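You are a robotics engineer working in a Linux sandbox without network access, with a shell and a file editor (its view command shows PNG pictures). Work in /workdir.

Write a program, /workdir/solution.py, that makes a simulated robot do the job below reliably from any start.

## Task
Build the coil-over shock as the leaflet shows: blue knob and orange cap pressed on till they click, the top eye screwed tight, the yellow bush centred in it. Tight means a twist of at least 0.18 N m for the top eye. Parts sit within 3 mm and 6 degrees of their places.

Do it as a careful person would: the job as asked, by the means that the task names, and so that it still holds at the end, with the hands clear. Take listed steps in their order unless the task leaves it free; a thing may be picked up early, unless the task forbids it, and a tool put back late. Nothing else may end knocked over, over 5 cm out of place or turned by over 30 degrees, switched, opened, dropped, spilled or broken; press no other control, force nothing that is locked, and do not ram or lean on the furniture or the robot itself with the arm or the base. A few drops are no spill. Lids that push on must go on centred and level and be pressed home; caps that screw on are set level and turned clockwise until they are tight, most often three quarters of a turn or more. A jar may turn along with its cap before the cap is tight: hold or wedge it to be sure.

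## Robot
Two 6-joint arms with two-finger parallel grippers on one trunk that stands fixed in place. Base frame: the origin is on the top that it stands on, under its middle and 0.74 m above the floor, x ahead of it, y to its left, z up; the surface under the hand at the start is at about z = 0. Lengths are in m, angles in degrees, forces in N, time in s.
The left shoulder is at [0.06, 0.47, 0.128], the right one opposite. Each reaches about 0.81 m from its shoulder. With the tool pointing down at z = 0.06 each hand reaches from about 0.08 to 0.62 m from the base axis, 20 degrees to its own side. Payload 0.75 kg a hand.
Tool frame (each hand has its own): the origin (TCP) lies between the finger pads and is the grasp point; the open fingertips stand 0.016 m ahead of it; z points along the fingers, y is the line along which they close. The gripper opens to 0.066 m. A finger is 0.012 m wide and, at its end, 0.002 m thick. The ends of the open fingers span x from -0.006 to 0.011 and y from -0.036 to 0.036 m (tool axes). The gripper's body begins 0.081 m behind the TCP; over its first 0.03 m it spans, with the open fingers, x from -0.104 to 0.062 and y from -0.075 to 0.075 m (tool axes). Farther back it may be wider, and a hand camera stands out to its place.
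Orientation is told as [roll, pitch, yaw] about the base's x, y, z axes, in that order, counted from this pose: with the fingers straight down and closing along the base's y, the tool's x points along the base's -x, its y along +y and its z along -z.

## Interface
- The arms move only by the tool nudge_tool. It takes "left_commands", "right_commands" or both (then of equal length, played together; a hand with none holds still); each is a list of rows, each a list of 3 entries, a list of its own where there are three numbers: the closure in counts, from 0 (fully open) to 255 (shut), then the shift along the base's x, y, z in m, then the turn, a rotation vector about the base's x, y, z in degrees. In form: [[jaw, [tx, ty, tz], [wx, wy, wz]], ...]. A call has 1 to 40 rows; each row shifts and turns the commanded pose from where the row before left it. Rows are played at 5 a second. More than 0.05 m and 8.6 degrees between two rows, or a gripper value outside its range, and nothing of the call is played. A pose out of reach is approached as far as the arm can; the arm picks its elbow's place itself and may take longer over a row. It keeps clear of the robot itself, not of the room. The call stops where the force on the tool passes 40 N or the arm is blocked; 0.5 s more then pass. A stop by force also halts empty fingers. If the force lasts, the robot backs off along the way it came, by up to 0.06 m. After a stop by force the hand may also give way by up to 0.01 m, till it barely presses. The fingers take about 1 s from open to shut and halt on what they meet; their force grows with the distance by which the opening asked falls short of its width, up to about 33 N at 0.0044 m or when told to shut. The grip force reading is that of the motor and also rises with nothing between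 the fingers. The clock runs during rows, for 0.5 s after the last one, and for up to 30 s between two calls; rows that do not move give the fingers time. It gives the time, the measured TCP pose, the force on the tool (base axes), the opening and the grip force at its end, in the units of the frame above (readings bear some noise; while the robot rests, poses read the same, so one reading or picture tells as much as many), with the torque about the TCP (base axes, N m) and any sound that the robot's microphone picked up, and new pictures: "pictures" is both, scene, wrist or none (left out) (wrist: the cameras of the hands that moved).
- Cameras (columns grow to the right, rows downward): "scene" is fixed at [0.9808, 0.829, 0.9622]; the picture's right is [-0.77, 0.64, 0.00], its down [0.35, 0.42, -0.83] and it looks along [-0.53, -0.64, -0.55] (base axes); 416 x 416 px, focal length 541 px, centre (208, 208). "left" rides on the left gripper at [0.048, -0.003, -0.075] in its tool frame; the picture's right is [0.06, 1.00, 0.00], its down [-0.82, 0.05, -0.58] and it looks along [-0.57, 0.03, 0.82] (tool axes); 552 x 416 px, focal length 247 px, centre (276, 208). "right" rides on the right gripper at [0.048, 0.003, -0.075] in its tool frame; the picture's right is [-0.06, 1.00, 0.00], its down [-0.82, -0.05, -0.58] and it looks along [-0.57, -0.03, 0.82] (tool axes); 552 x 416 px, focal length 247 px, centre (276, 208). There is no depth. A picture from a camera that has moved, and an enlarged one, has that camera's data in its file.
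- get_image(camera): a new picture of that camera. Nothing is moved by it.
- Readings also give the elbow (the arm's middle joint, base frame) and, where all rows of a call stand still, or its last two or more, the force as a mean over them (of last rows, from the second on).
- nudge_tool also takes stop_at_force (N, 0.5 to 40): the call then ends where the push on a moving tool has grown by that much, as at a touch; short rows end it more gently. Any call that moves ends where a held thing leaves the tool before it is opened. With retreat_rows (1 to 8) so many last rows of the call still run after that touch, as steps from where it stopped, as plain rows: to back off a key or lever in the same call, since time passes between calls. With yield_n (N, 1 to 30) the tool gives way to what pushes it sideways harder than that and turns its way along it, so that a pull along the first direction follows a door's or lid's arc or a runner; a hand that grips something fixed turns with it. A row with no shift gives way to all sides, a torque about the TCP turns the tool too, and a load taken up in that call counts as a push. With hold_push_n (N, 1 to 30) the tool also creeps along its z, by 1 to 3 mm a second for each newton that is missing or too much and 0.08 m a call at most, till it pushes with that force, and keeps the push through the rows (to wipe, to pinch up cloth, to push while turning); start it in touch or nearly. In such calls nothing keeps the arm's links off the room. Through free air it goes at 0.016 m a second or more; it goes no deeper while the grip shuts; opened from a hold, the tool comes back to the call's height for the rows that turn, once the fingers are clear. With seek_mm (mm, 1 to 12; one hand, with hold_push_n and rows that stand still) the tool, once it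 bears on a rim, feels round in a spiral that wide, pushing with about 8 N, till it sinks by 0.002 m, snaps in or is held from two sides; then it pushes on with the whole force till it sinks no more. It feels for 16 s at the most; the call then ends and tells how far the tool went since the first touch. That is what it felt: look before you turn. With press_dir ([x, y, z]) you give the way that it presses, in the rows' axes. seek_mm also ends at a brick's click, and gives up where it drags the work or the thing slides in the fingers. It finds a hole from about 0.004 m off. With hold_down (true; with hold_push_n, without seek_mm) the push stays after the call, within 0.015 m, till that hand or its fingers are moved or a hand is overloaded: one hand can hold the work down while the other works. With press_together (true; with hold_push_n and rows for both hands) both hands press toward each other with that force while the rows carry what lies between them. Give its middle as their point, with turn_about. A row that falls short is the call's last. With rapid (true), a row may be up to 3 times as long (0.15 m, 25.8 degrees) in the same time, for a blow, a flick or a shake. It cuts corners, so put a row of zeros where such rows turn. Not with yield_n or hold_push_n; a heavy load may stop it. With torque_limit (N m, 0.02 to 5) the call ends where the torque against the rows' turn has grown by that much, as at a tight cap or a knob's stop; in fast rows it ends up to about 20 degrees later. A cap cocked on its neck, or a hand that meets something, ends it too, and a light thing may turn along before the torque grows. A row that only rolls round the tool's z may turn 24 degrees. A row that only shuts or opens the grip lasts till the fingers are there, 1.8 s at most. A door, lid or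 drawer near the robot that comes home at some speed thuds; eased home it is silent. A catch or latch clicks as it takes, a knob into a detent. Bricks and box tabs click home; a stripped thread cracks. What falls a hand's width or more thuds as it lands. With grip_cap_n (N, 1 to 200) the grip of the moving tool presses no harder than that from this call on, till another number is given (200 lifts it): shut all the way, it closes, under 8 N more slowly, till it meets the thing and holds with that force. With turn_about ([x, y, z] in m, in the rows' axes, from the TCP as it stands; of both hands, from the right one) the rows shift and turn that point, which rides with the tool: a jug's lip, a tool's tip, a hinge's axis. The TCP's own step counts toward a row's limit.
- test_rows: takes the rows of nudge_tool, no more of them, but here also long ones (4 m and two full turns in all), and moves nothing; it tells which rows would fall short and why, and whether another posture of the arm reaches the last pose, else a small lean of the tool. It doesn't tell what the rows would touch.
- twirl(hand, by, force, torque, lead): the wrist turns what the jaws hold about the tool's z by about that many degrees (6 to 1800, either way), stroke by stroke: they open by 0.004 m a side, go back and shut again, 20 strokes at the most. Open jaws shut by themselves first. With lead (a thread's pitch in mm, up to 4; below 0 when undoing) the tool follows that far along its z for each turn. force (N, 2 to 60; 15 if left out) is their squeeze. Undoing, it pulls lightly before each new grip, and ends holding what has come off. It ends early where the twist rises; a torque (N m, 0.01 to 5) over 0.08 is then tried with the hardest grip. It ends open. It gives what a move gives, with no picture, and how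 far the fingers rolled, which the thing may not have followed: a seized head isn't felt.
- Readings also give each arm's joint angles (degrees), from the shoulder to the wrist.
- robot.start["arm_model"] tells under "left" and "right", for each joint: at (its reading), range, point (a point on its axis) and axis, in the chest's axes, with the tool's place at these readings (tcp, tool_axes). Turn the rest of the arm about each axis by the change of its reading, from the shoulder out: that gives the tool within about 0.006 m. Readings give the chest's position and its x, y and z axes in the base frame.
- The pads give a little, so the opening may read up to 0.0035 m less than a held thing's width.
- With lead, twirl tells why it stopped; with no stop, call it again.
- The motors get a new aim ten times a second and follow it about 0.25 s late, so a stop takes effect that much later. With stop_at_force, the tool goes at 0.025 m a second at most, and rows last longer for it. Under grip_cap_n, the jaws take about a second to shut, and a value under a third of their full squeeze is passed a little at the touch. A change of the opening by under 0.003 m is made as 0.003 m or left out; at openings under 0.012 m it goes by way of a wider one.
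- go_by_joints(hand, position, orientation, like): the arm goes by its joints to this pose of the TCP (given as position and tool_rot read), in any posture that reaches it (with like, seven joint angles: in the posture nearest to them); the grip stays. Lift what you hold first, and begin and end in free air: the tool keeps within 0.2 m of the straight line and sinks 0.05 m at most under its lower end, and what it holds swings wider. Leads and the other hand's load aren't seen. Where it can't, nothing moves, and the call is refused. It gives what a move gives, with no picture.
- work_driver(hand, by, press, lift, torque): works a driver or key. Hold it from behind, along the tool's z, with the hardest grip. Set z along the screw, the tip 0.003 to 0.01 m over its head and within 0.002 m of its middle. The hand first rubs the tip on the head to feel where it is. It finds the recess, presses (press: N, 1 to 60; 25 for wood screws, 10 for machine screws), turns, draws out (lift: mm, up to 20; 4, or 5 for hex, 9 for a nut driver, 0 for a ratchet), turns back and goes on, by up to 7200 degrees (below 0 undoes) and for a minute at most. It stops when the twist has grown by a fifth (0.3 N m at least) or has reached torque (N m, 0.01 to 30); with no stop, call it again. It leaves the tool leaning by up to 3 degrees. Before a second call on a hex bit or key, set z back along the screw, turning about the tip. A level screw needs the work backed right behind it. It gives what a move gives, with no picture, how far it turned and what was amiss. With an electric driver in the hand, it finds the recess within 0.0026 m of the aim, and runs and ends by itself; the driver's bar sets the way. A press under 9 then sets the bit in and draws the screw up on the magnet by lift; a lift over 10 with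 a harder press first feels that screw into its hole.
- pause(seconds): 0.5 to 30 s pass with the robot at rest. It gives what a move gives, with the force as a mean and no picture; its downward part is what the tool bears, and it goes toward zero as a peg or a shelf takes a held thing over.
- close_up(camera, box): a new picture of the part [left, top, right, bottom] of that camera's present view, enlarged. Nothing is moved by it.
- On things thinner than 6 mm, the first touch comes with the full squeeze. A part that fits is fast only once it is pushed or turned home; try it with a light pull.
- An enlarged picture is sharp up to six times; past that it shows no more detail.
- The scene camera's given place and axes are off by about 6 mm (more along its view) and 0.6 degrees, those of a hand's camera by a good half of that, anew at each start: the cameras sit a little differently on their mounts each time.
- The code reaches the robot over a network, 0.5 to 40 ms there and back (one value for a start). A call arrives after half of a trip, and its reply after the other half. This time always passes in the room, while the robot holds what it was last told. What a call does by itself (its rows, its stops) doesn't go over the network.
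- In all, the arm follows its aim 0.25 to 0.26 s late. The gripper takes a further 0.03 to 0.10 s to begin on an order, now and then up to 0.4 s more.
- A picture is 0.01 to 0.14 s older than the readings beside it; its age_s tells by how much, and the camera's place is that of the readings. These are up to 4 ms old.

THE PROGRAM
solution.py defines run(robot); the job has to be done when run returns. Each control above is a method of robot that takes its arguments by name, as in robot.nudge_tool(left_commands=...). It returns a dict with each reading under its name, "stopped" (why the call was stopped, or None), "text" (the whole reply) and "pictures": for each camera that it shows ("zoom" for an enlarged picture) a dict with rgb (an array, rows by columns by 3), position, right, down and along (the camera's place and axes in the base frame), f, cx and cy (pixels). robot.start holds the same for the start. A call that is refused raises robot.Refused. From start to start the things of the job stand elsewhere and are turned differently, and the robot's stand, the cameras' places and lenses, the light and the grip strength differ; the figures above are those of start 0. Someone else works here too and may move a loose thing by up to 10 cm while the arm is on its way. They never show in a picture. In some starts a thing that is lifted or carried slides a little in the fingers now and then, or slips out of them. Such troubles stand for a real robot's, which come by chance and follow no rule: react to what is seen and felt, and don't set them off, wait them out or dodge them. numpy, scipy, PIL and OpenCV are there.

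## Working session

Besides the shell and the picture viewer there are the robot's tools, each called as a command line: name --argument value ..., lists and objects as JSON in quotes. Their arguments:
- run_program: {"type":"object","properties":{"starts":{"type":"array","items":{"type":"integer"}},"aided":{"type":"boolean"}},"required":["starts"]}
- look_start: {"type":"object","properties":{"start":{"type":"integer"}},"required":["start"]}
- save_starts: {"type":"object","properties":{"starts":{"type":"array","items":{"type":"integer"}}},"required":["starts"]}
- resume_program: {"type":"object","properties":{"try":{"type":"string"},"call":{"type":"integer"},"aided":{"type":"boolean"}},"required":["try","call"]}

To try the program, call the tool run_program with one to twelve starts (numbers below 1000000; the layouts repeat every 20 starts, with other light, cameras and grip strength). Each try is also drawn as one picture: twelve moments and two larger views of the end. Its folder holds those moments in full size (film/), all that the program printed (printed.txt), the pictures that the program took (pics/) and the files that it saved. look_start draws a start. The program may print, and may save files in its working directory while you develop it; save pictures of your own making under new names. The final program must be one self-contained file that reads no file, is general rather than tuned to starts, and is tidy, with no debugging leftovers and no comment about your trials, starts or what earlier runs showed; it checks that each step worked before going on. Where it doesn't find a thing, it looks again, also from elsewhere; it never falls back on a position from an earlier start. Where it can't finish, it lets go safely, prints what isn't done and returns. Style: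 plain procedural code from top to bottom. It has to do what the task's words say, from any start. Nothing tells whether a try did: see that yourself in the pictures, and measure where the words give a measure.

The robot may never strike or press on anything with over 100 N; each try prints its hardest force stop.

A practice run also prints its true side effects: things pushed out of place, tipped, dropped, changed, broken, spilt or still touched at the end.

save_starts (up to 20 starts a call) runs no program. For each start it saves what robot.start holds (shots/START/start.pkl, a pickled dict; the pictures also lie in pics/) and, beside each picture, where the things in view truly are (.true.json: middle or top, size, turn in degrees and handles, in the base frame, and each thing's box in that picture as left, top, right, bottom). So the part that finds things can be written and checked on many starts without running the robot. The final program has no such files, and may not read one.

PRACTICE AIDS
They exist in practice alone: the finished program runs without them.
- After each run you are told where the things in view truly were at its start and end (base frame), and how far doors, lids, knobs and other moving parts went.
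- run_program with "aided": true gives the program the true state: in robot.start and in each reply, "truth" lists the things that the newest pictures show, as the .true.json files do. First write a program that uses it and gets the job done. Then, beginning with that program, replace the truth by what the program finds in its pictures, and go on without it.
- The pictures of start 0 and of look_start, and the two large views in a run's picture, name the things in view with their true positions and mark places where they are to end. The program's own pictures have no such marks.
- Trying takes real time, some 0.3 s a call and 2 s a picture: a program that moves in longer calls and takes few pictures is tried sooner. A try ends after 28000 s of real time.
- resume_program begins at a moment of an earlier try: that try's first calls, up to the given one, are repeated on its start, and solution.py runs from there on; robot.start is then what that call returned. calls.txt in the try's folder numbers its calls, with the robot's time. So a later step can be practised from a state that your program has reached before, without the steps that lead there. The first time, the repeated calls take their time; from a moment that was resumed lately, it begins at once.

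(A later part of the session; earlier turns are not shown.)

```bash
cd /workdir && cat src/p4_motion.py src/p3_model.py
```

```text
# ---------------------------------------------------------------------------------------------
# Moving the soft arms, and looking
# ---------------------------------------------------------------------------------------------

OPEN = 66 * MM


def call(w, control, **arguments):
    """Use one of the robot's controls and keep its readings."""
    reply = getattr(w['robot'], control)(**arguments)
    take_readings(w, reply)
    note_reply(w, control, arguments, reply)
    return reply


def take_readings(w, reply):
    w['clicks'] += any(line.startswith('heard') and ('snap' in line or 'click' in line)
                       for line in reply.get('text', '').split('\n'))
    for hand in HANDS:
        if hand + '_joint angles' in reply:
            R = Rotation.from_euler('xyz', reply[hand + '_tool_rot'], degrees=True).as_matrix()
            T = pose(R @ TOOL_AT_ZERO, reply[hand + '_position'])
            q = np.delete(reply[hand + '_joint angles'], 2) * JOINT_SIGN[hand] * DEG
            w[hand]['q'] = converge(hand, T, q, lambda j: chain(hand, j)[0], 0.06 * DEG)
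            w[hand]['width'] = reply[hand + '_width']
            w[hand]['force'] = np.array(reply[hand + '_ft_force'])
            w[hand]['torque'] = np.array(reply[hand + '_ft_torque'])


def tool(w, hand):
    return tool_pose(hand, w[hand]['q'], w['x'])


def azimuth_of(w, hand, near):
    """The azimuth that the tool faces, counted so that it lies near a given one."""
    return near + wrap(heading(tool(w, hand)[:3, 1]) - np.pi / 2 - near)


def joints_for(w, hand, T, near):
    return converge(hand, T, near, lambda q: tool_pose(hand, q, w['x']))


def sag(q):
    """How far the joints hang below their command."""
    weights = np.array([[0, 0, 0], [3.3, 2.7, 0.4], [0, 1.15, 0.6], [0, 0, 0], [0, 0, 1.95],
                        [0, 0, 0]])
    return weights @ levers(q) * DEG


def friction(q):
    """How far the joints trail their command."""
    return np.array([0.12, 0.42 + 0.47 * abs(sag(q)[1]) / DEG, 0.5, 0.1, 0.25, 0.1]) * DEG


def between(hand, start, end, step=0.03):
    """Joint waypoints after start, up to end, close enough to each other to be rows."""
    count = 1
    while True:
        path = np.linspace(start, end, count + 1)
        poses = [chain(hand, q)[0] for q in path]
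        steps = np.array([gap(a, b) for a, b in zip(poses[1:], poses)])
        worst = max(norm(steps[:, :3]).max() / step, norm(steps[:, 3:]).max() / (7 * DEG))
        if worst <= 1:
            return list(path[1:])
        count = int(count * worst) + 1


def play(w, hand, commands, **options):
    """Send joint commands as rows. False if the robot stopped short of them."""
    arm = w[hand]
    rows = []
    for command in commands:
        for q in between(hand, arm['command'], command, 0.048):
            step = gap(chain(hand, q)[0], chain(hand, arm['command'])[0])
            rows.append([arm['jaw'], step[:3].tolist(), (step[3:] / DEG).tolist()])
            arm['command'] = q
    for first in range(0, len(rows), 40):
        reply = call(w, 'nudge_tool', **{hand + '_commands': rows[first:first + 40]}, **options)
        if "robot's body" in reply['text']:
            arm['refused'].append(arm['command'])
        if reply['stopped'] or 'out of reach' in reply['text']:
            arm['command'] = arm['q'] - sag(arm['q']) - arm['bias']
            return False
    return True


def swing(w, hand, q):
    """Go to a posture by the joints, through free air. False if that was refused or stopped."""
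    arm = w[hand]
    command = q - sag(q)
    T = chain(hand, command)[0]
    angles = Rotation.from_matrix(T[:3, :3] @ TOOL_AT_ZERO).as_euler('xyz', degrees=True)
    try:
        reply = call(w, 'go_by_joints', hand=hand, position=T[:3, 3].tolist(),
                     orientation=angles.tolist(),
                     like=np.insert(command * JOINT_SIGN[hand] / DEG, 2, 0).tolist())
    except w['robot'].Refused as refusal:
        note('REFUSED', refusal, q / DEG)
        arm['refused'].append(q)
        return False
    arm['command'], arm['bias'] = command, np.zeros(6)
    return not reply['stopped']


def follow(w, hand, path, push=np.zeros(6), **options):
    """Lead the joints along a path, ahead of their sag and friction, building up a push."""
    arm = w[hand]
    commands, way = [], np.zeros(6)
    for i, (before, q) in enumerate(zip([arm['q']] + path, path)):
        way = np.clip(way + (q - before) / (0.15 * DEG), -1, 1)
        bend = jacobian(hand, q).T @ push / STIFFNESS * (i + 1) / len(path)
        commands.append(q - sag(q) - arm['bias'] + friction(q) * way + bend)
    return play(w, hand, commands + commands[-1:], **options)


def line_to(w, hand, T, step):
    """Joint waypoints that take the tool straight to T."""
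    start = tool(w, hand)
    change = gap(T, start)
    count = int(max(norm(change[:3]) / step, norm(change[3:]) / (4 * DEG))) + 1
    path = [w[hand]['q']]
    for i in range(count):
        path.append(joints_for(w, hand, nudged(start, change * (i + 1) / count), path[-1]))
    return path[1:]


def slide(w, hand, T, step=0.012, push=np.zeros(6)):
    return follow(w, hand, line_to(w, hand, T, step), push)


def settle(w, hand, T, tolerance=MM, tries=6):
    """Bring the tool to T through free air, correcting till it is there. False if it stays off."""
    arm = w[hand]
    for _ in range(tries):
        miss = gap(T, tool(w, hand))
        if norm(miss[:3] * [1, 1, 0.7]) < tolerance and norm(miss[3:]) < 1.2 * DEG:
            break
        path = line_to(w, hand, T, 0.012)
        if not follow(w, hand, path):
            return False
        short = (arm['q'] - path[-1]) * [0.3, 0.5, 0.5, 0, 0.3, 0]
        arm['bias'] = np.clip(arm['bias'] + short, -0.8 * DEG, 0.8 * DEG)
    note('settle', _, gap(T, tool(w, hand)) * [1e3, 1e3, 1e3, 57, 57, 57], arm['bias'] / DEG)
    return norm(gap(T, tool(w, hand))[:3]) < 5 * MM


def set_jaws(w, hand, width, force=200):
    """Open or shut the fingers, the arm standing still; gives the opening reached."""
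    w[hand]['jaw'] = int(np.clip(255 * (1 - width / OPEN), 0, 255))
    play(w, hand, 5 * [w[hand]['command']], grip_cap_n=force)
    return w[hand]['width']


def load_lost(arm):
    return bool(arm['held']) and arm['width'] < arm['gripped'] - 6 * MM


def look(w, camera, at=None, radius=0.05):
    """A new picture, enlarged about a point if one is given, with what is known to block it."""
    if at is not None:
        whole = w['views'][camera]
        if camera in HANDS:
            given = chain(camera, w[camera]['q'])[0] @ inv(chain(camera, whole['q'])[0])
            whole = dict(whole, given=given @ whole['given'], q=w[camera]['q'])
        uv, depth = project(dict(whole, T=camera_pose(whole, w['x'])), np.asarray(at))
        size = np.array(whole['rgb'].shape[1::-1])
        half = size / 2 * np.clip(2 * radius * whole['f'] / max(depth, 0.02) / size[1], 0.17, 1)
        middle = np.clip(uv, half, size - half)
        box = np.r_[middle - half, middle + half].round().tolist()
        picture = call(w, 'close_up', camera=camera, box=box)['pictures']['zoom']
    else:
        picture = call(w, 'get_image', camera=camera)['pictures'][camera]
    return make_view(w, camera, picture, whole=at is None)


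def make_view(w, camera, picture, whole=True):
    left, _, right = np.linalg.svd(np.c_[picture['right'], picture['down'], picture['along']])
    view = dict(camera=camera, given=pose(left @ right, picture['position']), f=picture['f'],
                centre=np.array([picture['cx'], picture['cy']]) - 0.5, layers={}, screens=[],
                rgb=picture['rgb'].astype(np.float32), white=w['white'][camera])
    view['arms'] = {hand: (w[hand]['q'], w[hand]['width']) for hand in HANDS}
    if camera in HANDS:
        view['q'], view['width'] = view['arms'][camera]
    refresh(w, view)
    if whole:
        w['views'][camera] = view
        view['white'] = w['white'][camera] = table_colour(view)
    return view


def refresh(w, view, screens=()):
    """Bring a view's camera pose up to date, and note what blocks its sight."""
    view['T'], view['screens'] = camera_pose(view, w['x']), list(screens)
    for hand, (q, width) in view['arms'].items():
        if view['camera'] in (hand, 'scene'):
            T, finger = tool_pose(hand, q, w['x']), pose(place=[0, width / 2, 0])
            view['screens'] += [(FINGER_SOLIDS, T @ finger), (FINGER_SOLIDS, T @ MIRROR @ finger)]
    return view
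# ---------------------------------------------------------------------------------------------
# The arms' geometry and its errors
# ---------------------------------------------------------------------------------------------

HANDS = ('left', 'right')
SHOULDER = dict(left=np.array([0.06, 0.47, 0.128]), right=np.array([0.06, -0.47, 0.128]))
JOINT_SIGN = dict(left=np.array([-1, 1, 1, -1, 1, -1]), right=np.ones(6))
UPPER_ARM, FOREARM, WRIST_TO_TCP = np.array([0.06, 0, 0.3]), 0.3, 0.1997
JOINT_LOW = np.array([-170, -95, 16, -150, -100, -165]) * DEG
JOINT_HIGH = np.array([170, 66, 168, 150, 123, 165]) * DEG
STIFFNESS = np.array([150, 270, 350, 100, 150, 40])
TOOL_AT_ZERO = np.diag([-1.0, 1, -1])

# The errors that are estimated: for each arm its joints' zeros, its base's shift and lean, the
# give of elbow and wrist, and the camera's mount; then the scene camera, the jig's place, and
# how the part that is held sits in the fingers.
ARM_ERRORS = np.r_[np.array([1, 0.5, 1, 3, 1.5, 2.5]) * DEG, np.array([4, 4, 2]) * MM,
                   0.4 * DEG, 0.4 * DEG, 0.6 * DEG, 0.2 * DEG, 3 * [3.5 * MM], 3 * [0.3 * DEG]]
ERRORS = np.r_[ARM_ERRORS, ARM_ERRORS, 3 * [7 * MM], 3 * [0.6 * DEG], 0.015, 0.015, 3 * DEG,
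               np.zeros(6)]
SLOT = dict(left=slice(0, 19), right=slice(19, 38), scene=slice(38, 44), jig=slice(44, 47),
            grip=slice(47, 53))


def chain(hand, q):
    """The tool's nominal pose, and a point on each joint's axis and that axis."""
    waist = rz(q[0])
    upper = waist @ ry(q[1])
    fore = upper @ ry(q[2])
    wrist = fore @ rz(q[3]) @ ry(q[4])
    shoulder = SHOULDER[hand]
    elbow = shoulder + upper @ UPPER_ARM
    centre = elbow + FOREARM * fore[:, 2]
    T = pose(wrist @ rz(q[5]), centre + WRIST_TO_TCP * wrist[:, 2])
    axes = np.array([UP, upper[:, 1], fore[:, 1], fore[:, 2], wrist[:, 1], wrist[:, 2]])
    return T, np.array([shoulder, shoulder, elbow, centre, centre, centre]), axes


def jacobian(hand, q):
    T, points, axes = chain(hand, q)
    return np.r_[np.cross(axes, T[:3, 3] - points).T, axes.T]


def levers(q):
    """How far the upper arm, the forearm and the hand each reach out sideways."""
    pitch = q[1] + q[2]
    hand = np.sin(pitch) * np.cos(q[4]) + np.cos(pitch) * np.sin(q[4]) * np.cos(q[3])
    return np.array([(ry(q[1]) @ UPPER_ARM)[0], FOREARM * np.sin(pitch), WRIST_TO_TCP * hand])


def base_error(hand, x):
    errors = x[SLOT[hand]]
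    R = rot(np.r_[errors[9:11], 0])
    return pose(R, SHOULDER[hand] + errors[6:9] - R @ SHOULDER[hand])


def tool_pose(hand, q, x):
    """The tool's true pose at these joint readings, given the errors x."""
    errors = x[SLOT[hand]]
    _, fore, wrist = levers(q) / [1, FOREARM, WRIST_TO_TCP]
    give = np.array([0, 0, errors[11] * (fore + 0.35 * wrist - 1.1), 0, errors[12] * wrist, 0])
    return base_error(hand, x) @ chain(hand, q + errors[:6] + give)[0]


def jig_pose(x):
    along, aside, yaw = x[SLOT['jig']]
    return pose(rz(yaw), [along, aside, 0])


def grip_pose(arm, x):
    """The held part's pose in the tool frame."""
    slip = x[SLOT['grip']]
    return arm['grip'] @ pose(rot(slip[3:]), slip[:3])


def converge(hand, T, q, forward, slack=8 * DEG):
    """Joints near q that bring forward(q) to T; the wrist doesn't swing for a slight turn."""
    weights = np.r_[3 * [1 / (0.1 * MM)], 3 * [1 / (0.2 * DEG)]]
    seed = q
    for _ in range(4):
        A = np.r_[jacobian(hand, q) * weights[:, None], np.eye(6) / slack]
        b = np.r_[gap(T, forward(q)) * weights, (seed - q) / slack]
        q = q + np.linalg.lstsq(A, b, rcond=None)[0]
    return q


def within_limits(q):
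    return (q > JOINT_LOW).all() and (q < JOINT_HIGH).all()


def posture(hand, T, x):
    """Joint readings for a true pose, with the elbow up and the forearm little rolled, or None."""
    T = inv(base_error(hand, x)) @ T
    centre = T[:3, 3] - WRIST_TO_TCP * T[:3, 2] - SHOULDER[hand]
    out, upper, kink = norm(centre[:2]), norm(UPPER_ARM), np.arctan2(UPPER_ARM[0], UPPER_ARM[2])
    cosine = (centre @ centre - upper ** 2 - FOREARM ** 2) / (2 * upper * FOREARM)
    if abs(cosine) > 1 or out < 0.06:
        return None
    bend = np.arccos(cosine)
    rise = np.arctan2(out, centre[2]) - np.arctan2(FOREARM * np.sin(bend), upper + FOREARM * cosine)
    R = (rz(heading(centre)) @ ry(rise + bend)).T @ T[:3, :3]
    roll = wrap(heading(R[:, 2]), np.pi) if norm(R[:2, 2]) > 0.03 else 0.0
    R = rz(roll).T @ R
    pitch = np.arctan2(R[0, 2], R[2, 2])
    q = np.array([heading(centre), rise - kink, bend + kink, roll, pitch,
                  heading((ry(pitch).T @ R)[:, 0])]) - x[SLOT[hand]][:6]
    return q if within_limits(q) else None


def camera_pose(view, x):
    """The true pose of the camera that took a picture, given the errors x."""
    camera = view['camera']
    mount = x[SLOT[camera]][-6:]
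    T = view['given'] @ pose(rot(mount[3:]), mount[:3])
    if camera == 'scene':
        return T
    return tool_pose(camera, view['q'], x) @ inv(chain(camera, view['q'])[0]) @ T


def sight(w, view, shape, where, slack, tries=2):
    """Fit a shape that should lie at where(x), give or take the slack and the model's doubt."""
    x = w['x']
    view['T'] = camera_pose(view, x)
    T0, J = where(x), np.zeros((6, len(x)))
    for i in range(len(x)) if view['camera'] == 'scene' else np.r_[SLOT[view['camera']], 44:53]:
        other = x + 1e-5 * np.eye(len(x))[i]
        J[:, i] = gap(view['T'] @ inv(camera_pose(view, other)) @ where(other), T0) / 1e-5
    cov = J @ w['doubt'] @ J.T + slack
    found = fit(view, shape, T0, cov, tries)
    return found and dict(found, expected=T0, J=J, cov=cov, local=inv(view['T']) @ found['T'])


def learn(w, view, found):
    """Correct the errors by a sighting, and give the thing's true pose."""
    prior = np.linalg.inv(found['cov'])
    gain = w['doubt'] @ found['J'].T @ prior
    w['x'] = w['x'] + gain @ gap(found['T'], found['expected'])
    w['doubt'] = w['doubt'] - gain @ (found['cov'] - np.linalg.inv(found['info'] + prior)) @ gain.T
    if view['camera'] in HANDS:
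        drifting = np.r_[SLOT[view['camera']]][:11]
        w['doubt'][drifting, drifting] += (0.02 * ERRORS[drifting]) ** 2
    view['T'] = camera_pose(view, w['x'])
    return view['T'] @ found['local']
```

```bash
cd /workdir && cat src/p7_handle.py src/p8a_mount.py
```

```text
# ---------------------------------------------------------------------------------------------
# Taking parts, and setting them down
# ---------------------------------------------------------------------------------------------

SOFT_GRIP = 6  # N, under which the cone stays round


def holder(w):
    return next((hand for hand in HANDS if w[hand]['held']), None)


def held_pose(w, hand, x=None):
    x = w['x'] if x is None else x
    return tool_pose(hand, w[hand]['q'], x) @ grip_pose(w[hand], x)


def loosen_grip(w, mm, degrees):
    """Allow for the held part's having moved in the fingers."""
    turns = np.array([1, 1, w[holder(w)]['held'] in STAND_IN]) * degrees
    w['doubt'][SLOT['grip'], SLOT['grip']] += spread(mm, turns)


def sight_held(w, hand, view):
    """Correct the grip by the held part as this view shows it. False if it doesn't show it."""
    name = w[hand]['held']
    refresh(w, view, screens(w))
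    found = sight(w, view, SHAPE[name], lambda x: held_pose(w, hand, x), spread(0.2, 0.2), 3)
    if view['camera'] == hand and not (convincing(found) and found['surprise'] < 12):
        loosen_grip(w, 4, 7)
        found = sight(w, view, SHAPE[name], lambda x: held_pose(w, hand, x), spread(0.2, 0.2), 6)
    show(w, view, 'held ' + name, SHAPE[name], found, convincing(found))
    if convincing(found):
        learn(w, view, found)
    return convincing(found)


def grip(w, hand, name):
    """Shut the fingers on a part; they open again unless they stop at about its width."""
    opening = w[hand]['width']
    w[hand]['gripped'] = set_jaws(w, hand, 0, SOFT_GRIP if name == 'cone' else 200)
    good = 0.45 * PARTS[name]['width'] < w[hand]['gripped'] < PARTS[name]['width'] + 3 * MM
    if not good:
        set_jaws(w, hand, opening)
    return good


def start_holding(w, hand, name, T):
    """Count a part, gripped while it had the pose T, as held midway between the fingers."""
    w[hand].update(held=name, grip=inv(tool(w, hand)) @ T)
    w[hand]['grip'][1, 3] = 0
    w['x'][SLOT['grip']] = w['doubt'][SLOT['grip']] = w['doubt'][:, SLOT['grip']] = 0
    loosen_grip(w, 1.5, 2.5)


def let_go(w, hand):
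    """Open the fingers and draw the hand back; gives where the part was left."""
    name, T = w[hand]['held'], held_pose(w, hand)
    set_jaws(w, hand, min(OPEN, w[hand]['width'] + 0.015))
    w[hand]['held'] = None
    slide(w, hand, backed(tool(w, hand), 0.04, 0.005), 0.008)
    return T


def pick(w, name, plan):
    """Look at a loose part from close by, take it and lift it. False if that failed."""
    hand, arm = plan['hand'], w[plan['hand']]

    def grasp():
        return grasp_of(name, w['loose'][name], plan['across'], plan['tilt'], plan['low'])

    set_jaws(w, hand, plan['opening'])
    start = backed(grasp(), 0.04, 0.005)
    if not travel(w, hand, start):
        return False
    for distance, tolerance in ((0.02, 2 * MM), (0.004, 1.2 * MM)):
        good = (look_closely(w, hand, name) and norm(gap(grasp(), tool(w, hand))[3:]) < 25 * DEG
                and settle(w, hand, backed(grasp(), distance), tolerance))
        if not good:
            break
    for distance in (0, 1.5 * MM, 3 * MM) if good else ():
        settle(w, hand, backed(grasp(), distance), tries=3)
        good = grip(w, hand, name)
        note('gripped', name, arm['gripped'], gap(tool(w, hand), grasp()) * [1e3, 1e3, 1e3, 57, 57, 57])
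        if good or arm['gripped'] < PARTS[name]['width']:
            break
    if not good:
        slide(w, hand, start)
        return False
    if name == 'bush':
        w['loose'][name][:3, :3] = rz(heading(-grasp()[:3, 1]))
    start_holding(w, hand, name, w['loose'].pop(name))
    if is_threaded(w, name, held_pose(w, hand)):
        azimuth = azimuth_of(w, hand, 0)
        for level in (held_offset(w, hand)[2, 3] + 6 * MM, top_of_way(name)):
            lower(w, hand, level, azimuth, 0.004)
    else:
        slide(w, hand, backed(tool(w, hand), 0, 0.032), 0.006)
    return not load_lost(arm) and sight_held(w, hand, look(w, hand))


def hold_of(w, hand):
    """The pose of the held part's foot in the tool frame."""
    return grip_pose(w[hand], w['x']) @ LEADING_END[w[hand]['held']]


def has_slid(w, hand):
    """Whether the held part hangs too low in the fingers to be carried safely."""
    part = PARTS[w[hand]['held']]
    tips = apply(inv(grip_pose(w[hand], w['x'])), FINGERTIP)[:, 2].min()
    return tips > max(part['low'], MM) + max(3.2 * MM, 0.08 * part['height'])


def set_down(w, hand):
    """Put the held part on the table, where it can be fetched well. False if there's no way."""
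    name = w[hand]['held']
    for T in free_places(w, hand, name, held_pose(w, hand), grip_pose(w[hand], w['x'])):
        spot = middle_of(name, T @ grip_pose(w[hand], w['x'])) * [1, 1, 0]
        note('set down', name, spot, lean(T @ grip_pose(w[hand], w['x'])) / DEG)
        if travel(w, hand, shifted(T, 0.03 * UP)):
            break
        if load_lost(w[hand]):
            return False
    else:
        return False
    loosen_grip(w, 1, 2)
    sight_held(w, hand, look(w, hand))
    T = release_of(name, grip_pose(w[hand], w['x']), spot, heading(T[:3, 1]) - np.pi / 2)
    settle(w, hand, shifted(T, 0.008 * UP), 2 * MM)
    slide(w, hand, shifted(T, -0.002 * UP), 0.003)
    T = let_go(w, hand)
    if lean(T) < 12 * DEG:
        w['loose'][name] = pose(rz(heading(T[:3, 0])), T[:3, 3] * [1, 1, 0])
    else:
        find_again(w, name, spot)
    return True


def make_room(w, name):
    """Move away the loose part that is most in the way of another. False if there is none."""
    apart = {other: norm(T[:3, 3] - w['loose'][name][:3, 3]) for other, T in w['loose'].items()}
    for other in sorted(apart, key=lambda other: apart[other] - PARTS[other]['height']):
        plan = other != name and apart[other] < IN_THE_WAY and plan_staging(w, other)
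        if plan:
            return pick(w, other, plan) and set_down(w, plan['hand'])
    return False
# ---------------------------------------------------------------------------------------------
# Mounting the parts
# ---------------------------------------------------------------------------------------------

# How parts are pushed home: the fingers' tilts to the part's axis, their opening, its length.
PUSHES = dict(knob=((25, 35, 10), 0, 15 * MM), cap=((35, 45), 22 * MM, 12 * MM),
              bush=((-60, -70, -48), 10 * MM, 32 * MM))


def carry_pose(w, hand, level, azimuth, aside=(0, 0, 0)):
    """The tool's pose that has the held part at a level of its way."""
    seat = seat_of(w, w[hand]['held'], level)
    return tool_on(seat @ pose(place=aside), hold_of(w, hand), azimuth)


def held_offset(w, hand):
    """The held part's foot as seen from level 0 of its way."""
    return inv(seat_of(w, w[hand]['held'], 0)) @ tool(w, hand) @ hold_of(w, hand)


def is_threaded(w, name, T):
    """Whether a part at T is around, or close above, what it goes on."""
    if name == 'bush' and 'eye' not in w['mounted']:
        return False
    offset = apply(inv(seat_of(w, name, 0)), middle_of(name, T))
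    return norm(offset[:2]) < 0.02 and 0 < offset[2] - PARTS[name]['level'] < 0.25


def observe(w, hand):
    """See how the held part and the jig stand to each other. False if the part isn't seen."""
    if load_lost(w[hand]):
        return False
    loosen_grip(w, 0.7, 1.5)
    seen = False
    for view in (look(w, hand), look(w, 'scene', held_pose(w, hand)[:3, 3] - 0.03 * UP, 0.09)):
        seen |= view['camera'] == hand and sight_held(w, hand, view)
        sight_jig(w, view, 2, screens(w, jig=False))
        if 'eye' in w['mounted']:
            sight_eye(w, view)
    seen |= sight_held(w, hand, view)
    note('observed', held_offset(w, hand)[:3, 3] * 1e3, held_offset(w, hand)[:2, 2] / DEG)
    return seen


def lower(w, hand, level, azimuth, step):
    """Take the held part along its way. Gives how far its foot stays above the level."""
    slide(w, hand, carry_pose(w, hand, level, azimuth), step)
    note('lowered', level, held_offset(w, hand)[:3, 3] * 1e3, w[hand]['force'])
    return held_offset(w, hand)[2, 3] - level


def wiggle(w, hand, level, azimuth):
    """Feel round in a spiral, bearing on lightly."""
    path = [w[hand]['q']]
    for turn in np.linspace(0, 2.5, 21):
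        aside = rz(2 * np.pi * turn)[:, 0] * min(1 + turn, 2.5, 8 * (2.5 - turn)) * MM
        path.append(joints_for(w, hand, carry_pose(w, hand, level, azimuth, aside), path[-1]))
    note('WIGGLE')
    follow(w, hand, path[1:])


def pass_ledge(w, hand, azimuth):
    """Get the held part, all round, past the place where its way gets narrow."""
    part = PARTS[w[hand]['held']]
    above, depth = part['ledge'] + 5 * MM, (9 if part['radius'] > 0.02 else 5) * MM
    for _ in range(4):
        settle(w, hand, carry_pose(w, hand, above, azimuth), 1.5 * MM)
        if not observe(w, hand):
            return False
        settle(w, hand, carry_pose(w, hand, above, azimuth), 0.7 * MM)
        if lower(w, hand, part['ledge'] - depth, azimuth, 0.002) > depth / 3 + MM:
            wiggle(w, hand, part['ledge'] - depth, azimuth)
        observe(w, hand)
        offset = held_offset(w, hand)
        high_side = offset[2, 3] + 0.6 * part['radius'] * lean(offset)
        if high_side < part['ledge'] - depth / 2 + 0.3 * MM:
            return True
    return False


def descend(w, hand, end, azimuth):
    """Take the held part on down its way, as far as it goes unforced. False if it gets cocked."""
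    now = held_offset(w, hand)[2, 3]
    for level in np.linspace(now, end + 0.006, int(max(0, now - end) / 0.016) + 1)[1:]:
        if lower(w, hand, level, azimuth, 0.004) > 5 * MM:
            wiggle(w, hand, level, azimuth)
        if held_offset(w, hand)[2, 3] > level + 5 * MM or load_lost(w[hand]):
            return not observe(w, hand) or lean(held_offset(w, hand)) < 7 * DEG
    lower(w, hand, end, azimuth, 0.002)
    return True


def top_of_way(name):
    return {'knob': STEM_TOP, 'bush': 0.01}.get(name, ROD_TIP) + 0.02


def plan_way(w, hand, name):
    """The azimuth in which the held part goes on, and the level at which it is let go; or None."""
    part, hold = PARTS[name], hold_of(w, hand)
    tips = apply(inv(hold), FINGERTIP)[:, 2].min()
    end = max(part['rest'], (0.012 if name == 'bush' else part['level']) - tips)
    plans = []
    for side in (0, np.pi) if name == 'bush' else (0,):
        plan = plan_descent(dict(w, side=side), hand, name, hold, top_of_way(name), end,
                            part['width'] + 0.011)
        plans += [(*plan, side)] if plan else []
    note('descent', name, end, plans)
    if plans:
        _, azimuth, end, w['side'] = min(plans)
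        return azimuth, end
    return None


def thread_on(w, hand, name):
    """Take the held part along its way as far as it goes unforced, and leave it there."""
    note_step(w, 'held' + name)
    for _ in range(3):
        way = plan_way(w, hand, name)
        if not way:
            return False
        azimuth, end = way
        start = carry_pose(w, hand, top_of_way(name), azimuth)
        miss = gap(start, tool(w, hand))
        if norm(miss[:3]) < 0.02 and norm(miss[3:]) < 15 * DEG:
            break
        if not (travel(w, hand, start) and observe(w, hand)):
            return False
    if not (pass_ledge(w, hand, azimuth) and descend(w, hand, end, azimuth)):
        if not load_lost(w[hand]):
            lower(w, hand, top_of_way(name), azimuth, 0.005)
        return False
    put_on_record(w, name, let_go(w, hand))
    return True


def put_on_record(w, name, T):
    """Count a part as mounted, turned about its axis as T is."""
    seat = seat_of(w, name, PARTS[name]['rest'])
    spin = heading((inv(seat) @ T @ LEADING_END[name])[:3, 0])
    w['mounted'][name] = seat @ pose(rz(spin)) @ inv(LEADING_END[name])


def height_seen(w, hand, name, rises):
    """How far above its home a mounted part is, looked for so far above where it should be, by
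    the scene camera and the hand's. None if it isn't seen on its axis."""
    seat = seat_of(w, name)
    turn = np.kron(np.eye(2), seat[:3, :3])
    doubt = 6 if name == 'bush' or len(rises) > 1 else 3
    slack = spread([1, 1, doubt], [doubt - 1, doubt - 1, 15 * (name in STAND_IN) + 0.01])
    starts = [shifted(w['mounted'][name], rise * seat[:3, 2]) for rise in rises]
    middle = starts[len(starts) // 2][:3, 3] + PARTS[name]['height'] / 2 * UP
    seen = []
    for view, trust in ((look(w, 'scene', middle, 0.08), 3), (look(w, hand), 1)):
        refresh(w, view, screens(w, but=[name]))
        found = best_of(sight(w, view, SHAPE[name], lambda x: T, turn @ slack @ turn.T, 4)
                        for T in starts)
        show(w, view, 'mounted ' + name, SHAPE[name], found, convincing(found))
        if convincing(found) and found['rank'] > 0.8:
            offset = inv(seat) @ found['T'] @ LEADING_END[name]
            sideways = norm(np.cross(unit(middle - view['T'][:3, 3]), seat[:3, 2]))
            if norm(offset[:2, 3]) < 5 * MM and lean(offset) < 20 * DEG:
                seen.append((offset[2, 3], trust * sideways ** 2 * found['rank'] ** 2))
    note('measured', name, np.array([height for height, _ in seen]) * 1e3)
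    if not seen:
        return None
    heights, weights = np.array(seen).T
    agreeing = abs(heights - heights[weights.argmax()]) < 4 * MM
    return np.average(heights, weights=weights * agreeing)


def measure(w, hand, name):
    """How far above its home a mounted part is. Where it doesn't show at once, it is looked for
    all along its way, and with the hand out of the picture. None if it isn't seen."""
    way = np.arange(0, max(PARTS[name]['ledge'] - PARTS[name]['rest'], 0) + 0.012, 0.01)
    miss = height_seen(w, hand, name, [0])
    if miss is None:
        miss = height_seen(w, hand, name, way)
    if miss is None and park(w, hand):
        miss = height_seen(w, hand, name, way)
    return miss


def plan_push(w, name, level):
    """The hand, its hold and its azimuth that push a part home from a level best, or None."""
    tilts, width, length = PUSHES[name]
    home, plans = PARTS[name]['level'], []
    for hand in HANDS:
        for rank, tilt in enumerate(tilts):
            hold = inv(grasp_pose(length * UP, 0, tilt * DEG, 0))
            plan = plan_descent(w, hand, name, hold, level + 0.025, home, width)
            if plan and plan[2] < home + MM:
                cost = plan[0] + 0.1 * rank + 0.3 * (hand != w[PARTS[name]['arm']])
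                plans.append((cost, hand, hold, plan[1]))
    note('push plans', [(round(p[0], 2), p[1]) for p in plans])
    return min(plans, key=lambda plan: plan[0])[1:] if plans else None


def approach(w, name, level):
    """Bring the fingertips close to the rear end of a mounted part whose foot is at a level. Gives
    the hand, and a function from the part's level to the tool's pose that touches it; or None."""
    plan = plan_push(w, name, level)
    if not plan:
        return None
    hand, hold, azimuth = plan

    def touching(at):
        return tool_on(seat_of(w, name, at), hold, azimuth)

    set_jaws(w, hand, PUSHES[name][1])
    if not travel(w, hand, touching(level + 0.025)):
        return None
    view = look(w, hand)
    sight_jig(w, view, 2, screens(w, jig=False))
    if name == 'bush':
        sight_eye(w, view)
    return (hand, touching) if settle(w, hand, touching(level + 0.007)) else None


def press(w, hand, touching, rest):
    """Bear down on a part ever harder till it clicks, and draw back. False with no click."""
    clicks = w['clicks']
    slide(w, hand, touching(rest), 0.002)
    q, push = w[hand]['q'], np.zeros(6)
    while w['clicks'] == clicks and w[hand]['force'][2] < 31 and push[2] > -45:
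        push[:3] += [*np.clip(w[hand]['force'][:2] / 3, -2, 2), -5]
        if not follow(w, hand, 2 * [q], push):
            break
        note('pressed', push[:3], tool(w, hand)[:3, 3] * 1e3, w[hand]['force'])
    follow(w, hand, 3 * [w[hand]['q']])
    slide(w, hand, touching(rest + 0.01))
    slide(w, hand, backed(tool(w, hand), 0.03, 0.005))
    return w['clicks'] > clicks


def press_home(w, name):
    """Press on the knob, or on the cap either side of the rod. True once it has clicked home."""
    for _ in range(4):
        ready = approach(w, name, PARTS[name]['rest'])
        if ready and press(w, *ready, PARTS[name]['rest']):
            miss = measure(w, ready[0], name)
            return miss is not None and abs(miss) < 2.8 * MM
    return False


def centre_bush(w, hand, miss):
    """Push the bush along the eye, from either side, till it sticks out alike on both."""
    home = PARTS['bush']['level']
    for _ in range(7):
        if miss is None or abs(miss) < 1.5 * MM:
            break
        if miss < 0:
            w['side'] += np.pi
        w['mounted']['bush'] = seat_of(w, 'bush', home + abs(miss)) @ inv(LEADING_END['bush'])
        ready = approach(w, 'bush', home + abs(miss))
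        if not ready:
            w['side'] += np.pi * (miss < 0)
            continue
        hand, touching = ready
        axis, end = seat_of(w, 'bush')[:3, 2], touching(home + 0.9 * MM)
        give = ((axis @ jacobian(hand, w[hand]['q'])[:3]) ** 2 / STIFFNESS).sum()
        force = 0
        for _ in range(25):
            slide(w, hand, end, 0.0015, np.r_[-force * axis, 0, 0, 0])
            short = gap(tool(w, hand), end)[:3] @ axis
            note('pushed', force, short * 1e3, give * 1e3, w[hand]['force'])
            force += 0.6 * short / give
            if short < 0.7 * MM or force > 30:
                break
        w['mounted']['bush'] = seat_of(w, 'bush') @ inv(LEADING_END['bush'])
        slide(w, hand, touching(home + 0.012))
        slide(w, hand, backed(tool(w, hand), 0.025))
        miss = measure(w, hand, 'bush')
    return miss is not None and abs(miss) < 2.5 * MM
```

```bash
cd /workdir && cat src/p8b_eye.py src/p9_run.py src/p0_head.py src/dev.py; cat tmp/t11.py
```

```text
# ---------------------------------------------------------------------------------------------
# Screwing the eye tight
# ---------------------------------------------------------------------------------------------

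PITCH = 1.2 * MM
TIGHT = 0.4  # N m as read, of which the wrist's friction takes about 0.1
AROUND_EYE = 52 * MM
ABOVE_EYE = 36 * MM


def sight_eye(w, view, yaws=None):
    """Correct the model by the mounted eye. With yaws to try, find how it is turned, and how far
    down it is, as well. False if the view doesn't show it."""
    T = w['mounted']['eye']
    refresh(w, view, screens(w, but=['eye']) + screens(w, jig=False, but=w['mounted']))

    def turned(yaw):
        return lambda x: pose(rz(yaw) @ T[:3, :3], [*jig_pose(x)[:2, 3], T[2, 3]])

    slack = spread(0.3, [0.3, 0.3, 1.5]) if yaws is None else spread([0.3, 0.3, 2], [0.5, 0.5, 15])
    found = best_of(sight(w, view, SHAPE['eye'], turned(yaw), slack, 2)
                    for yaw in ([0] if yaws is None else yaws))
    show(w, view, 'eye', SHAPE['eye'], found, convincing(found))
    if convincing(found):
        seen = learn(w, view, found)
        if yaws is None:
            seen = nudged(T, 0.5 * gap(seen, T) * [0, 0, 0, 0, 0, 1])
        w['mounted']['eye'] = pose(rz(heading(seen[:3, 0])), place_of(w, 'eye', seen[2, 3]))
        note('eye at', seen[2, 3] * 1e3, wrap(heading(seen[:3, 0]) - w['x'][SLOT['jig']][2], np.pi) / DEG)
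    return convincing(found)


def look_at_eye(w):
    view = look(w, 'scene', place_of(w, 'eye') + 0.02 * UP, 0.05)
    return sight_eye(w, view, np.arange(0, 180, 30) * DEG)


def wrench_pose(w, azimuth, tilt, level):
    """The tool's pose with the fingers on the eye's ring, when the eye's foot is at this level."""
    return pose(facing(azimuth, tilt), place_of(w, 'eye', level + 0.036 - 0.004 * np.sin(tilt)))


def plan_strokes(w, hand):
    """The least tilt at which the arm, well bent, can turn the eye, and how far in one stroke."""
    radial = heading(place_of(w, 'eye') - SHOULDER[hand])
    for tilt, span in np.array([(0, 180), (8, 90), (14, 90), (20, 90), (28, 90), (35, 90)]) * DEG:
        poses = [wrench_pose(w, radial + side * (span / 2 + 15 * DEG), tilt, PARTS['eye']['rest'])
                 for side in (-1, 0, 1)]
        joints = [posture(hand, backed(T, ABOVE_EYE + 2 * MM), w['x']) for T in poses]
        if all(q is not None and q[2] > 28 * DEG for q in joints):
            break
    return radial, tilt, span


def swivel(w, hand, start, end, tilt, level, **options):
    """Take the tool round the rod's axis from one azimuth to another."""
    path = [w[hand]['q']]
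    for azimuth in np.linspace(start, end, int(abs(end - start) / (6.5 * DEG)) + 2)[1:]:
        path.append(joints_for(w, hand, wrench_pose(w, azimuth, tilt, level), path[-1]))
    return follow(w, hand, path[1:], **options)


def twist_home(w, hand, radial, tilt, level):
    """Turn on by small steps while the twist rises. True once it stays at the full twist."""
    start, firm = azimuth_of(w, hand, radial), 0
    for step in range(1, 25):
        swivel(w, hand, start - (step - 1) * 1.5 * DEG, start - step * 1.5 * DEG, tilt, level)
        twist = w[hand]['torque'][2]
        note('twist', step, w[hand]['q'][5] / DEG, w[hand]['force'], w[hand]['torque'], w[hand]['width'])
        firm += twist > TIGHT
        if firm == 2 or twist > 1.3 * TIGHT or (step > 5 and twist < 0.4 * TIGHT):
            break
    return twist > TIGHT


def screw_eye(w):
    """Turn the eye clockwise, stroke by stroke, till it is tight."""
    hand, other = sorted(HANDS, key=lambda hand: norm(place_of(w, 'eye') - SHOULDER[hand]))
    park(w, other)
    radial, tilt, span = plan_strokes(w, hand)
    note('strokes', hand, tilt / DEG, span / DEG)

    def first_from(azimuth):
        return radial + 15 * DEG + wrap(azimuth - radial - 15 * DEG, span)

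    if not (look_at_eye(w) or look_at_eye(w)):
        return False
    level = w['mounted']['eye'][2, 3]
    start = first_from(heading(w['mounted']['eye'][:3, 0]))
    set_jaws(w, hand, AROUND_EYE)
    if not travel(w, hand, backed(wrench_pose(w, start, tilt, level), ABOVE_EYE)):
        return False
    for distance in (0.015, 0):
        sight_eye(w, look(w, hand))
        settle(w, hand, backed(wrench_pose(w, start, tilt, level), distance), 1.5 * MM)
    tight = False
    for _ in range(int(8 * 360 * DEG / span)):
        settle(w, hand, wrench_pose(w, start, tilt, level), 1.2 * MM, 4)
        if set_jaws(w, hand, 0) < 0.012:
            break
        end, sink = radial - span / 2, PITCH * span / (2 * np.pi)
        free = swivel(w, hand, start, end, tilt, level - sink, torque_limit=0.1)
        now = azimuth_of(w, hand, radial)
        note('stroke', free, (start - now) / DEG, tool(w, hand)[:3, 3] * 1e3, w[hand]['force'], w[hand]['torque'], w[hand]['width'])
        level = max(PARTS['eye']['level'], level - PITCH * (start - now) / (2 * np.pi))
        if not free or w[hand]['torque'][2] > 0.5 * TIGHT:
            tight = twist_home(w, hand, radial, tilt, level)
            now = azimuth_of(w, hand, radial)
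        if tight:
            break
        set_jaws(w, hand, AROUND_EYE)
        start = first_from(now)
        swivel(w, hand, now, start, tilt, level)
    set_jaws(w, hand, AROUND_EYE)
    slide(w, hand, backed(tool(w, hand), ABOVE_EYE))
    park(w, hand)
    w['mounted']['eye'][2, 3] = level
    return look_at_eye(w) and tight and w['mounted']['eye'][2, 3] < PARTS['eye']['level'] + 2 * MM
# ---------------------------------------------------------------------------------------------
# The job
# ---------------------------------------------------------------------------------------------

def new_state(robot):
    """What is known of the world: the errors x and their covariance (the doubt), the poses of the
    loose and the mounted parts, and each arm's readings, command and load."""
    w = dict(robot=robot, x=np.zeros(len(ERRORS)), doubt=np.diag(ERRORS ** 2), views={}, clicks=0,
             white={camera: np.array([150.0, 168, 175]) for camera in HANDS + ('scene',)},
             loose={}, mounted={}, board=pose(place=-UP), leaflet=0.15, side=0)
    w['to do'] = list(PARTS)
    for hand in HANDS:
        w[hand] = dict(jaw=0, bias=np.zeros(6), held=None, refused=[])
    take_readings(w, robot.start)
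    return w


def look_for_lost(w, hand):
    """Find the part that has left the fingers: on its axis, if it was lost there, or elsewhere."""
    name = w[hand]['held']
    set_jaws(w, hand, opening_for(name))
    T = let_go(w, hand)
    if is_threaded(w, name, T):
        put_on_record(w, name, T)
        if measure(w, hand, name) is not None:
            return
        del w['mounted'][name]
    find_again(w, name, T[:3, 3] * [1, 1, 0])


def put_on(w, name):
    """Fetch a part and put it on. It is set down for a better grip, or looked for, as need be."""
    tries, searches, cornered = 2, 0, False
    for _ in range(24):
        hand = holder(w)
        if name in w['mounted'] or searches >= 4:
            break
        if hand and load_lost(w[hand]):
            look_for_lost(w, hand)
        elif hand and w[hand]['held'] == name and tries and (cornered or not has_slid(w, hand)):
            tries -= not thread_on(w, hand, name)
        elif hand:
            cornered = not set_down(w, hand)
        elif name not in w['loose']:
            searches += not find_again(w, name)
        else:
            plan = plan_fetch(w, name, w['loose'][name])
            tries, cornered = 2 if plan else 0, False
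            plan = plan or plan_staging(w, name)
            note('plan', name, tries, plan)
            if not (pick(w, name, plan) if plan else make_room(w, name)) and not holder(w):
                searches += not plan
                find_again(w, name, w['loose'].pop(name)[:3, 3])
    return name in w['mounted']


def fit_part(w, name):
    """One step of the leaflet. True if the part is seen, and heard or felt, to be home."""
    part, clicks = PARTS[name], w['clicks']
    hand, leeway = w[part['arm']], (5 if name in PUSHES else 2.8) * MM
    for _ in range(4):
        if not put_on(w, name):
            return False
        note_step(w, 'on' + name)
        miss = measure(w, hand, name)
        if miss is not None and name == 'bush':
            return centre_bush(w, hand, miss)
        if miss is None or part['level'] + miss > part['rest'] + leeway:
            find_again(w, name, w['mounted'].pop(name)[:3, 3] * [1, 1, 0])
        elif name == 'eye':
            return any(screw_eye(w) for _ in range(2))
        else:
            return name not in PUSHES or w['clicks'] > clicks or press_home(w, name)
    return False


def stand_clear(w):
    """Put down whatever is held, and take both hands away."""
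    hand = holder(w)
    if hand and not load_lost(w[hand]) and not set_down(w, hand):
        below = backed(tool(w, hand), 0, -held_pose(w, hand)[2, 3])
        follow(w, hand, line_to(w, hand, below, 0.005), stop_at_force=12)
    if holder(w):
        let_go(w, hand)
    for hand in HANDS:
        if not park(w, hand):
            park(w, hand)


def assemble(w):
    """Work through the leaflet, as far as each step succeeds."""
    while w['to do']:
        note_step(w, w['to do'][0])
        if not fit_part(w, w['to do'][0]):
            note('FAILED', w['to do'][0])
            break
        w['to do'].pop(0)


def run(robot):
    w = new_state(robot)
    try:
        views = find_jig(w)
        if views:
            find_parts(w, views)
            assemble(w)
    except (robot.Refused, ValueError) as trouble:
        print('Had to stop:', trouble)
    stand_clear(w)
    print('Not done: ' + ', '.join(w['to do']) if w['to do'] else 'The shock is built.')
"""Build the coil-over shock on its jig, in the order of the leaflet.

The jig and the parts are found by fitting their shapes to the edges in the pictures. Each such
fit also corrects a model of the arms, whose readings are some millimetres and degrees off.
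Each part is fetched, lowered over the post and seen to be in place before the next is begun. The
knob and the cap are pressed till they click, the eye is turned till it is tight, and the bush is
pushed till it is centred. A part that was moved or has slipped is looked for and fetched again.

Poses are 4 x 4 matrices in the base frame; shapes are given in millimetres.
"""
import cv2
import numpy as np
from scipy.sparse.csgraph import dijkstra
from scipy.spatial import ConvexHull
from scipy.spatial.transform import Rotation

MM = 0.001
DEG = np.pi / 180
UP = np.array([0.0, 0.0, 1.0])
RNG = np.random.default_rng(0)


# ---------------------------------------------------------------------------------------------
# Geometry
# ---------------------------------------------------------------------------------------------

def norm(v):
    return np.linalg.norm(v, axis=-1)


def unit(v):
    return v / (norm(v)[..., None] + 1e-12)


def ramp(x, low, high):
    return np.clip((x - low) / (high - low), 0, 1)


def wrap(angle, period=2 * np.pi):
    return (angle + period / 2) % period - period / 2


def grid(xs, ys, zs):
    return np.stack(np.meshgrid(xs, ys, zs, indexing='ij'), -1).reshape(-1, 3).astype(float)


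def rot(vector):
    return Rotation.from_rotvec(vector).as_matrix()


def rotvec(R):
    return Rotation.from_matrix(R).as_rotvec()


def ry(angle):
    c, s = np.cos(angle), np.sin(angle)
    return np.array([[c, 0, s], [0, 1.0, 0], [-s, 0, c]])


def rz(angle):
    c, s = np.cos(angle), np.sin(angle)
    return np.array([[c, -s, 0], [s, c, 0], [0, 0, 1.0]])


def heading(v):
    return np.arctan2(v[1], v[0])


def pose(R=np.eye(3), place=(0, 0, 0)):
    T = np.eye(4)
    T[:3, :3], T[:3, 3] = R, place
    return T


def inv(T):
    return pose(T[:3, :3].T, -T[:3, :3].T @ T[:3, 3])


def apply(T, points):
    return np.asarray(points) @ T[:3, :3].T + T[:3, 3]


def shifted(T, shift):
    return pose(T[:3, :3], T[:3, 3] + shift)


def nudged(T, change):
    """T after a shift and a turn about its own origin, both in base axes."""
    return pose(rot(change[3:]) @ T[:3, :3], T[:3, 3] + change[:3])


def gap(T, T0):
    """The change that takes T0 to T."""
    return np.r_[T[:3, 3] - T0[:3, 3], rotvec(T[:3, :3] @ T0[:3, :3].T)]


def lean(T):
    """The angle between a pose's z axis and the vertical."""
    return np.arccos(np.clip(T[2, 2], -1, 1))


def spread(mm, degrees):
    """Covariance of a pose from the standard deviations of its shift and turn."""
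    return np.diag(np.r_[np.ones(3) * mm * MM, np.ones(3) * degrees * DEG] ** 2)
# ---- development hooks ----
import os as _os, time as _time
np.set_printoptions(precision=2, suppress=True, linewidth=200)
_S = dict(t=0, n=0, calls=0, save=True)
_LOG = open('log.txt', 'a') if _os.path.basename(_os.getcwd()) != 'workdir' else None
_RAW = open('raw.txt', 'a') if _LOG else None
def note(*a):
    print('%6.1f c%d' % (_S['t'], _S['calls']), *[round(float(x), 4) if isinstance(x, (float, np.floating)) else x for x in a], file=_LOG, flush=True)
def note_reply(w, control, arguments, reply):
    _S['calls'] += 1; _S['t'] = reply.get('time_s', _S['t'])
    if _LOG: print('c%d' % _S['calls'], control, reply.get('text', '').replace('\n', ' | '), file=_RAW, flush=True)
    extra = [l for l in reply.get('text', '').split('\n') if l.strip() and not l.startswith(('left_', 'right_', 'time_s', 'chest', 'left joints', 'right joints', 'truth', 'stops so far')) and 'stops so far' not in l and 'joints allow' not in l]
    if control not in ('get_image', 'close_up') and (extra or reply.get('stopped')): note('REPLY', control, ' | '.join(extra)[:300])
def overlay(view, items, scale=1.5):
    im = cv2.resize(view['rgb'].astype(np.uint8), None, fx=scale, fy=scale, interpolation=cv2.INTER_CUBIC)
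    for shape, T, col in items:
        E = visible_edges(view, shape, T, 6.); uv = project(view, apply(T, E['points']))[0]
        for p in uv: cv2.circle(im, tuple(np.round(((p + .5) * scale - .5) * 16).astype(int).tolist()), 14, col, -1, cv2.LINE_AA, 4)
    return im
def show(w, view, name, shape, found, good):
    _S['n'] += 1
    note('  see#%d' % _S['n'], view['camera'], name, 'OK' if good else 'NO', *(('sc%.2f rk%.2f su%.1f n%d' % (found['score'], found['rank'], found['surprise'], found['count']), gap(found['T'], found['expected']) * [1e3, 1e3, 1e3, 57, 57, 57] if 'expected' in found else found['T'][:3, 3] * 1e3) if found else ()))
    if _S['save'] and name != 'fingers':
        _os.makedirs('see', exist_ok=True)
        im = overlay(view, [(shape, found['T'], (0, 255, 0) if good else (255, 0, 255))] if found else [])
        if view['camera'] in HANDS: im = im[::-1, ::-1]
        cv2.imwrite('see/%03d_%s.jpg' % (_S['n'], name.replace(' ', '_')), im[..., ::-1])
import pickle as _pickle
def note_step(w, name):
    note('======== STEP', name)
    d = {k: v for k, v in w.items() if k != 'robot'}
    d['views'] = {c: dict(v, layers={}, rgb=v['rgb'].astype(np.uint8)) for c, v in w['views'].items()}
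    _pickle.dump((d, dict(_S)), open('state_%s_%d.pkl' % (name, _S['calls']), 'wb'))
def note_views(w, name, views):
    d = {k: v for k, v in w.items() if k not in ('robot', 'views')}
    truth = w['robot'].get_image(camera='scene').get('truth') if _S.get('aided') else None
    if _LOG: _pickle.dump((d, [dict(v, layers={}, rgb=v['rgb'].astype(np.uint8)) for v in views], truth), open('views_%04d_%s.pkl' % (_S['calls'], name.replace(' ', '_')), 'wb'))
_run = run
def run(robot):
    f = '/workdir/resume.txt'; _S['aided'] = 'truth' in robot.start
    if robot.start.get('time_s', 0) > 0 and _os.path.exists(f):
        spec = open(f).read().split(); w, s = _pickle.load(open(spec[0], 'rb')); _S.update(s)
        w['robot'] = robot; take_readings(w, robot.start)
        if len(spec) > 1: return exec(open(spec[1]).read(), dict(globals(), w=w))
        assemble(w); return stand_clear(w)
    if _os.path.exists('/workdir/mode.txt'):
        w = new_state(robot); find_parts(w, find_jig(w))
        return exec(open(open('/workdir/mode.txt').read().strip()).read(), dict(globals(), w=w))
    _run(robot)
exec(open('/workdir/tmp/t10.py').read().split("if __name__")[0])
import solution
solution.note=lambda *a:None
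def world(s):
    L=LAY[s]; w=dict(x=np.zeros(len(ERRORS)),doubt=np.diag(ERRORS**2),loose={},mounted={},side=0)
    facing_=s in (1,2,3,5,7,8,11,12,13,15,18,19)
    w['x'][SLOT['jig']]=[*L['post'],-np.pi/2 if facing_ else np.pi/2]
    w['near'],w['far']=HANDS if facing_ else HANDS[::-1]
    for h in HANDS: w[h]=dict(q=np.array([0,-20,92,0,108,0])*DEG,refused=[],held=None,width=0.066)
    for name in PARTS:
        try: t=truth(s,name)
        except IndexError: t=dict(yaw=0,centre={(5,'cone'):[0.138,0.31],(5,'knob'):[0.05,0.14],(14,'packer'):[0.082,0.14]}.get((s,name),[0.3,0]))
        w['loose'][name]=pose(rz(t['yaw']*DEG),[*t['centre'][:2],0.022*(name in PEGS)])
    w['board']=w['loose']['eye']@pose(place=-PEGS['eye']); w['to do']=list(PARTS)
    w['leaflet']=max(0.15,0.06+max(apply(inv(jig_pose(w['x'])),T[:3,3])[1] for T in w['loose'].values()))
    return w
import time
LOG=[]
solution.note=lambda *a:LOG.append(a)
def rt(w,h,T):
    t=time.time(); q=posture(h,T,w['x']); r=None if q is None else route(w,h,q); t=time.time()-t
    if r is None: return '(NOROUTE)'
    w[h]['q']=q; a=LOG[-1]
    return ('' if a[2][0]==12 else '<L%d>'%a[2][0])+('' if t<2 else '<%ds>'%t)+('' if len(r)<7 else '<n%d>'%len(r))
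if __name__=='__main__':
  for s in range(int(sys.argv[1]),int(sys.argv[2])):
    w=world(s); out=[]
    for name,part in PARTS.items():
        hand=w[part['arm']]; g=plan_grasp(w,hand,name,w['loose'][name],part['tilt']); T=w['loose'][name]
        o=name[:3]+':'
        if g and g['ease']>0.15: o+='%d'%(10*g['ease'])
        else:
            st=plan_staging(w,name); o+='NONE' if not st else 'S%s%d'%(st['hand'][0],st['tilt']/DEG)
            if st:
                h=st['hand']; R_=next(free_places(w,h,name,T,st['grip'])); G=T@inv(st['grip'])
                w[h].update(held=name,grip=inv(G)@T,width=part['width'],q=posture(h,backed(G,0,0.032),w['x'])); del w['loose'][name]
                o+=rt(w,h,shifted(R_,0.03*UP)); w[h]['held']=None
                T=pose(rz(heading((R_@st['grip'])[:3,0])),(R_@st['grip'])[:3,3]*[1,1,0]); w['loose'][name]=T; g=plan_grasp(w,hand,name,T,part['tilt'])
        if g:
            if name=='bush': T=pose(rz(heading(-g['across'])),T[:3,3])
            w[hand]['held']=name; w[hand]['grip']=inv(grasp_of(name,T,g['across'],g['tilt'],g['low']))@T
            del w['loose'][name]
            way=plan_way(w,hand,name)
            if not way: o+='(NO)'
            else:
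                Tt=carry_pose(w,hand,way[1],way[0]); q=posture(hand,Tt,w['x']); d=(way[1]-part['rest'])*1e3
                if d>4 and name not in('bush','seat','packer'): o+='(+%d)'%d
                if 0: o+=str((q[1:]/DEG).round().astype(int).tolist()).replace(' ','')
                if 0: o+='y%d'%round(wrap(heading((Tt@w[hand]['grip'])[:3,0])-w['x'][46],np.pi)/DEG)
                w[hand]['width']=part['width']; w[hand]['q']=posture(hand,backed(T@inv(w[hand]['grip']),0,0.032),w['x'])
                if w[hand]['q'] is None: o+='(q?)'; w[hand]['q']=np.array([0,-20,92,0,108,0])*DEG
                o+=rt(w,hand,carry_pose(w,hand,top_of_way(name),way[0]))
                yaw=heading((Tt@w[hand]['grip'])[:3,0])-25*DEG; w[hand]['q']=np.array([0,-20,92,0,108,0])*DEG
        w[hand]['held']=None; w['loose'].pop(name,None)
        w['mounted'][name]=seat_of(w,name)@pose(rz(yaw*(name=='eye')))@inv(LEADING_END[name])
        for h in HANDS: w[h].update(q=np.array([0,-20,92,0,108,0])*DEG,width=0.02)
        if name in PUSHES:
          for k in range(1+(name=='bush')):
            lv=part['rest']+(0.01 if name=='bush' else 0); p=plan_push(w,name,lv)
            if not p: o+='(NOPUSH%d)'%k
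            elif route(w,p[0],posture(p[0],tool_on(seat_of(w,name,lv+0.025),p[1],p[2]),w['x'])) is None: o+='(NOPUSHROUTE%d)'%k
            elif p[0]!=hand: o+='(other%d)'%k
            w['side']+=np.pi
        out.append(o)
    print(s,' '.join(out),flush=True)
```

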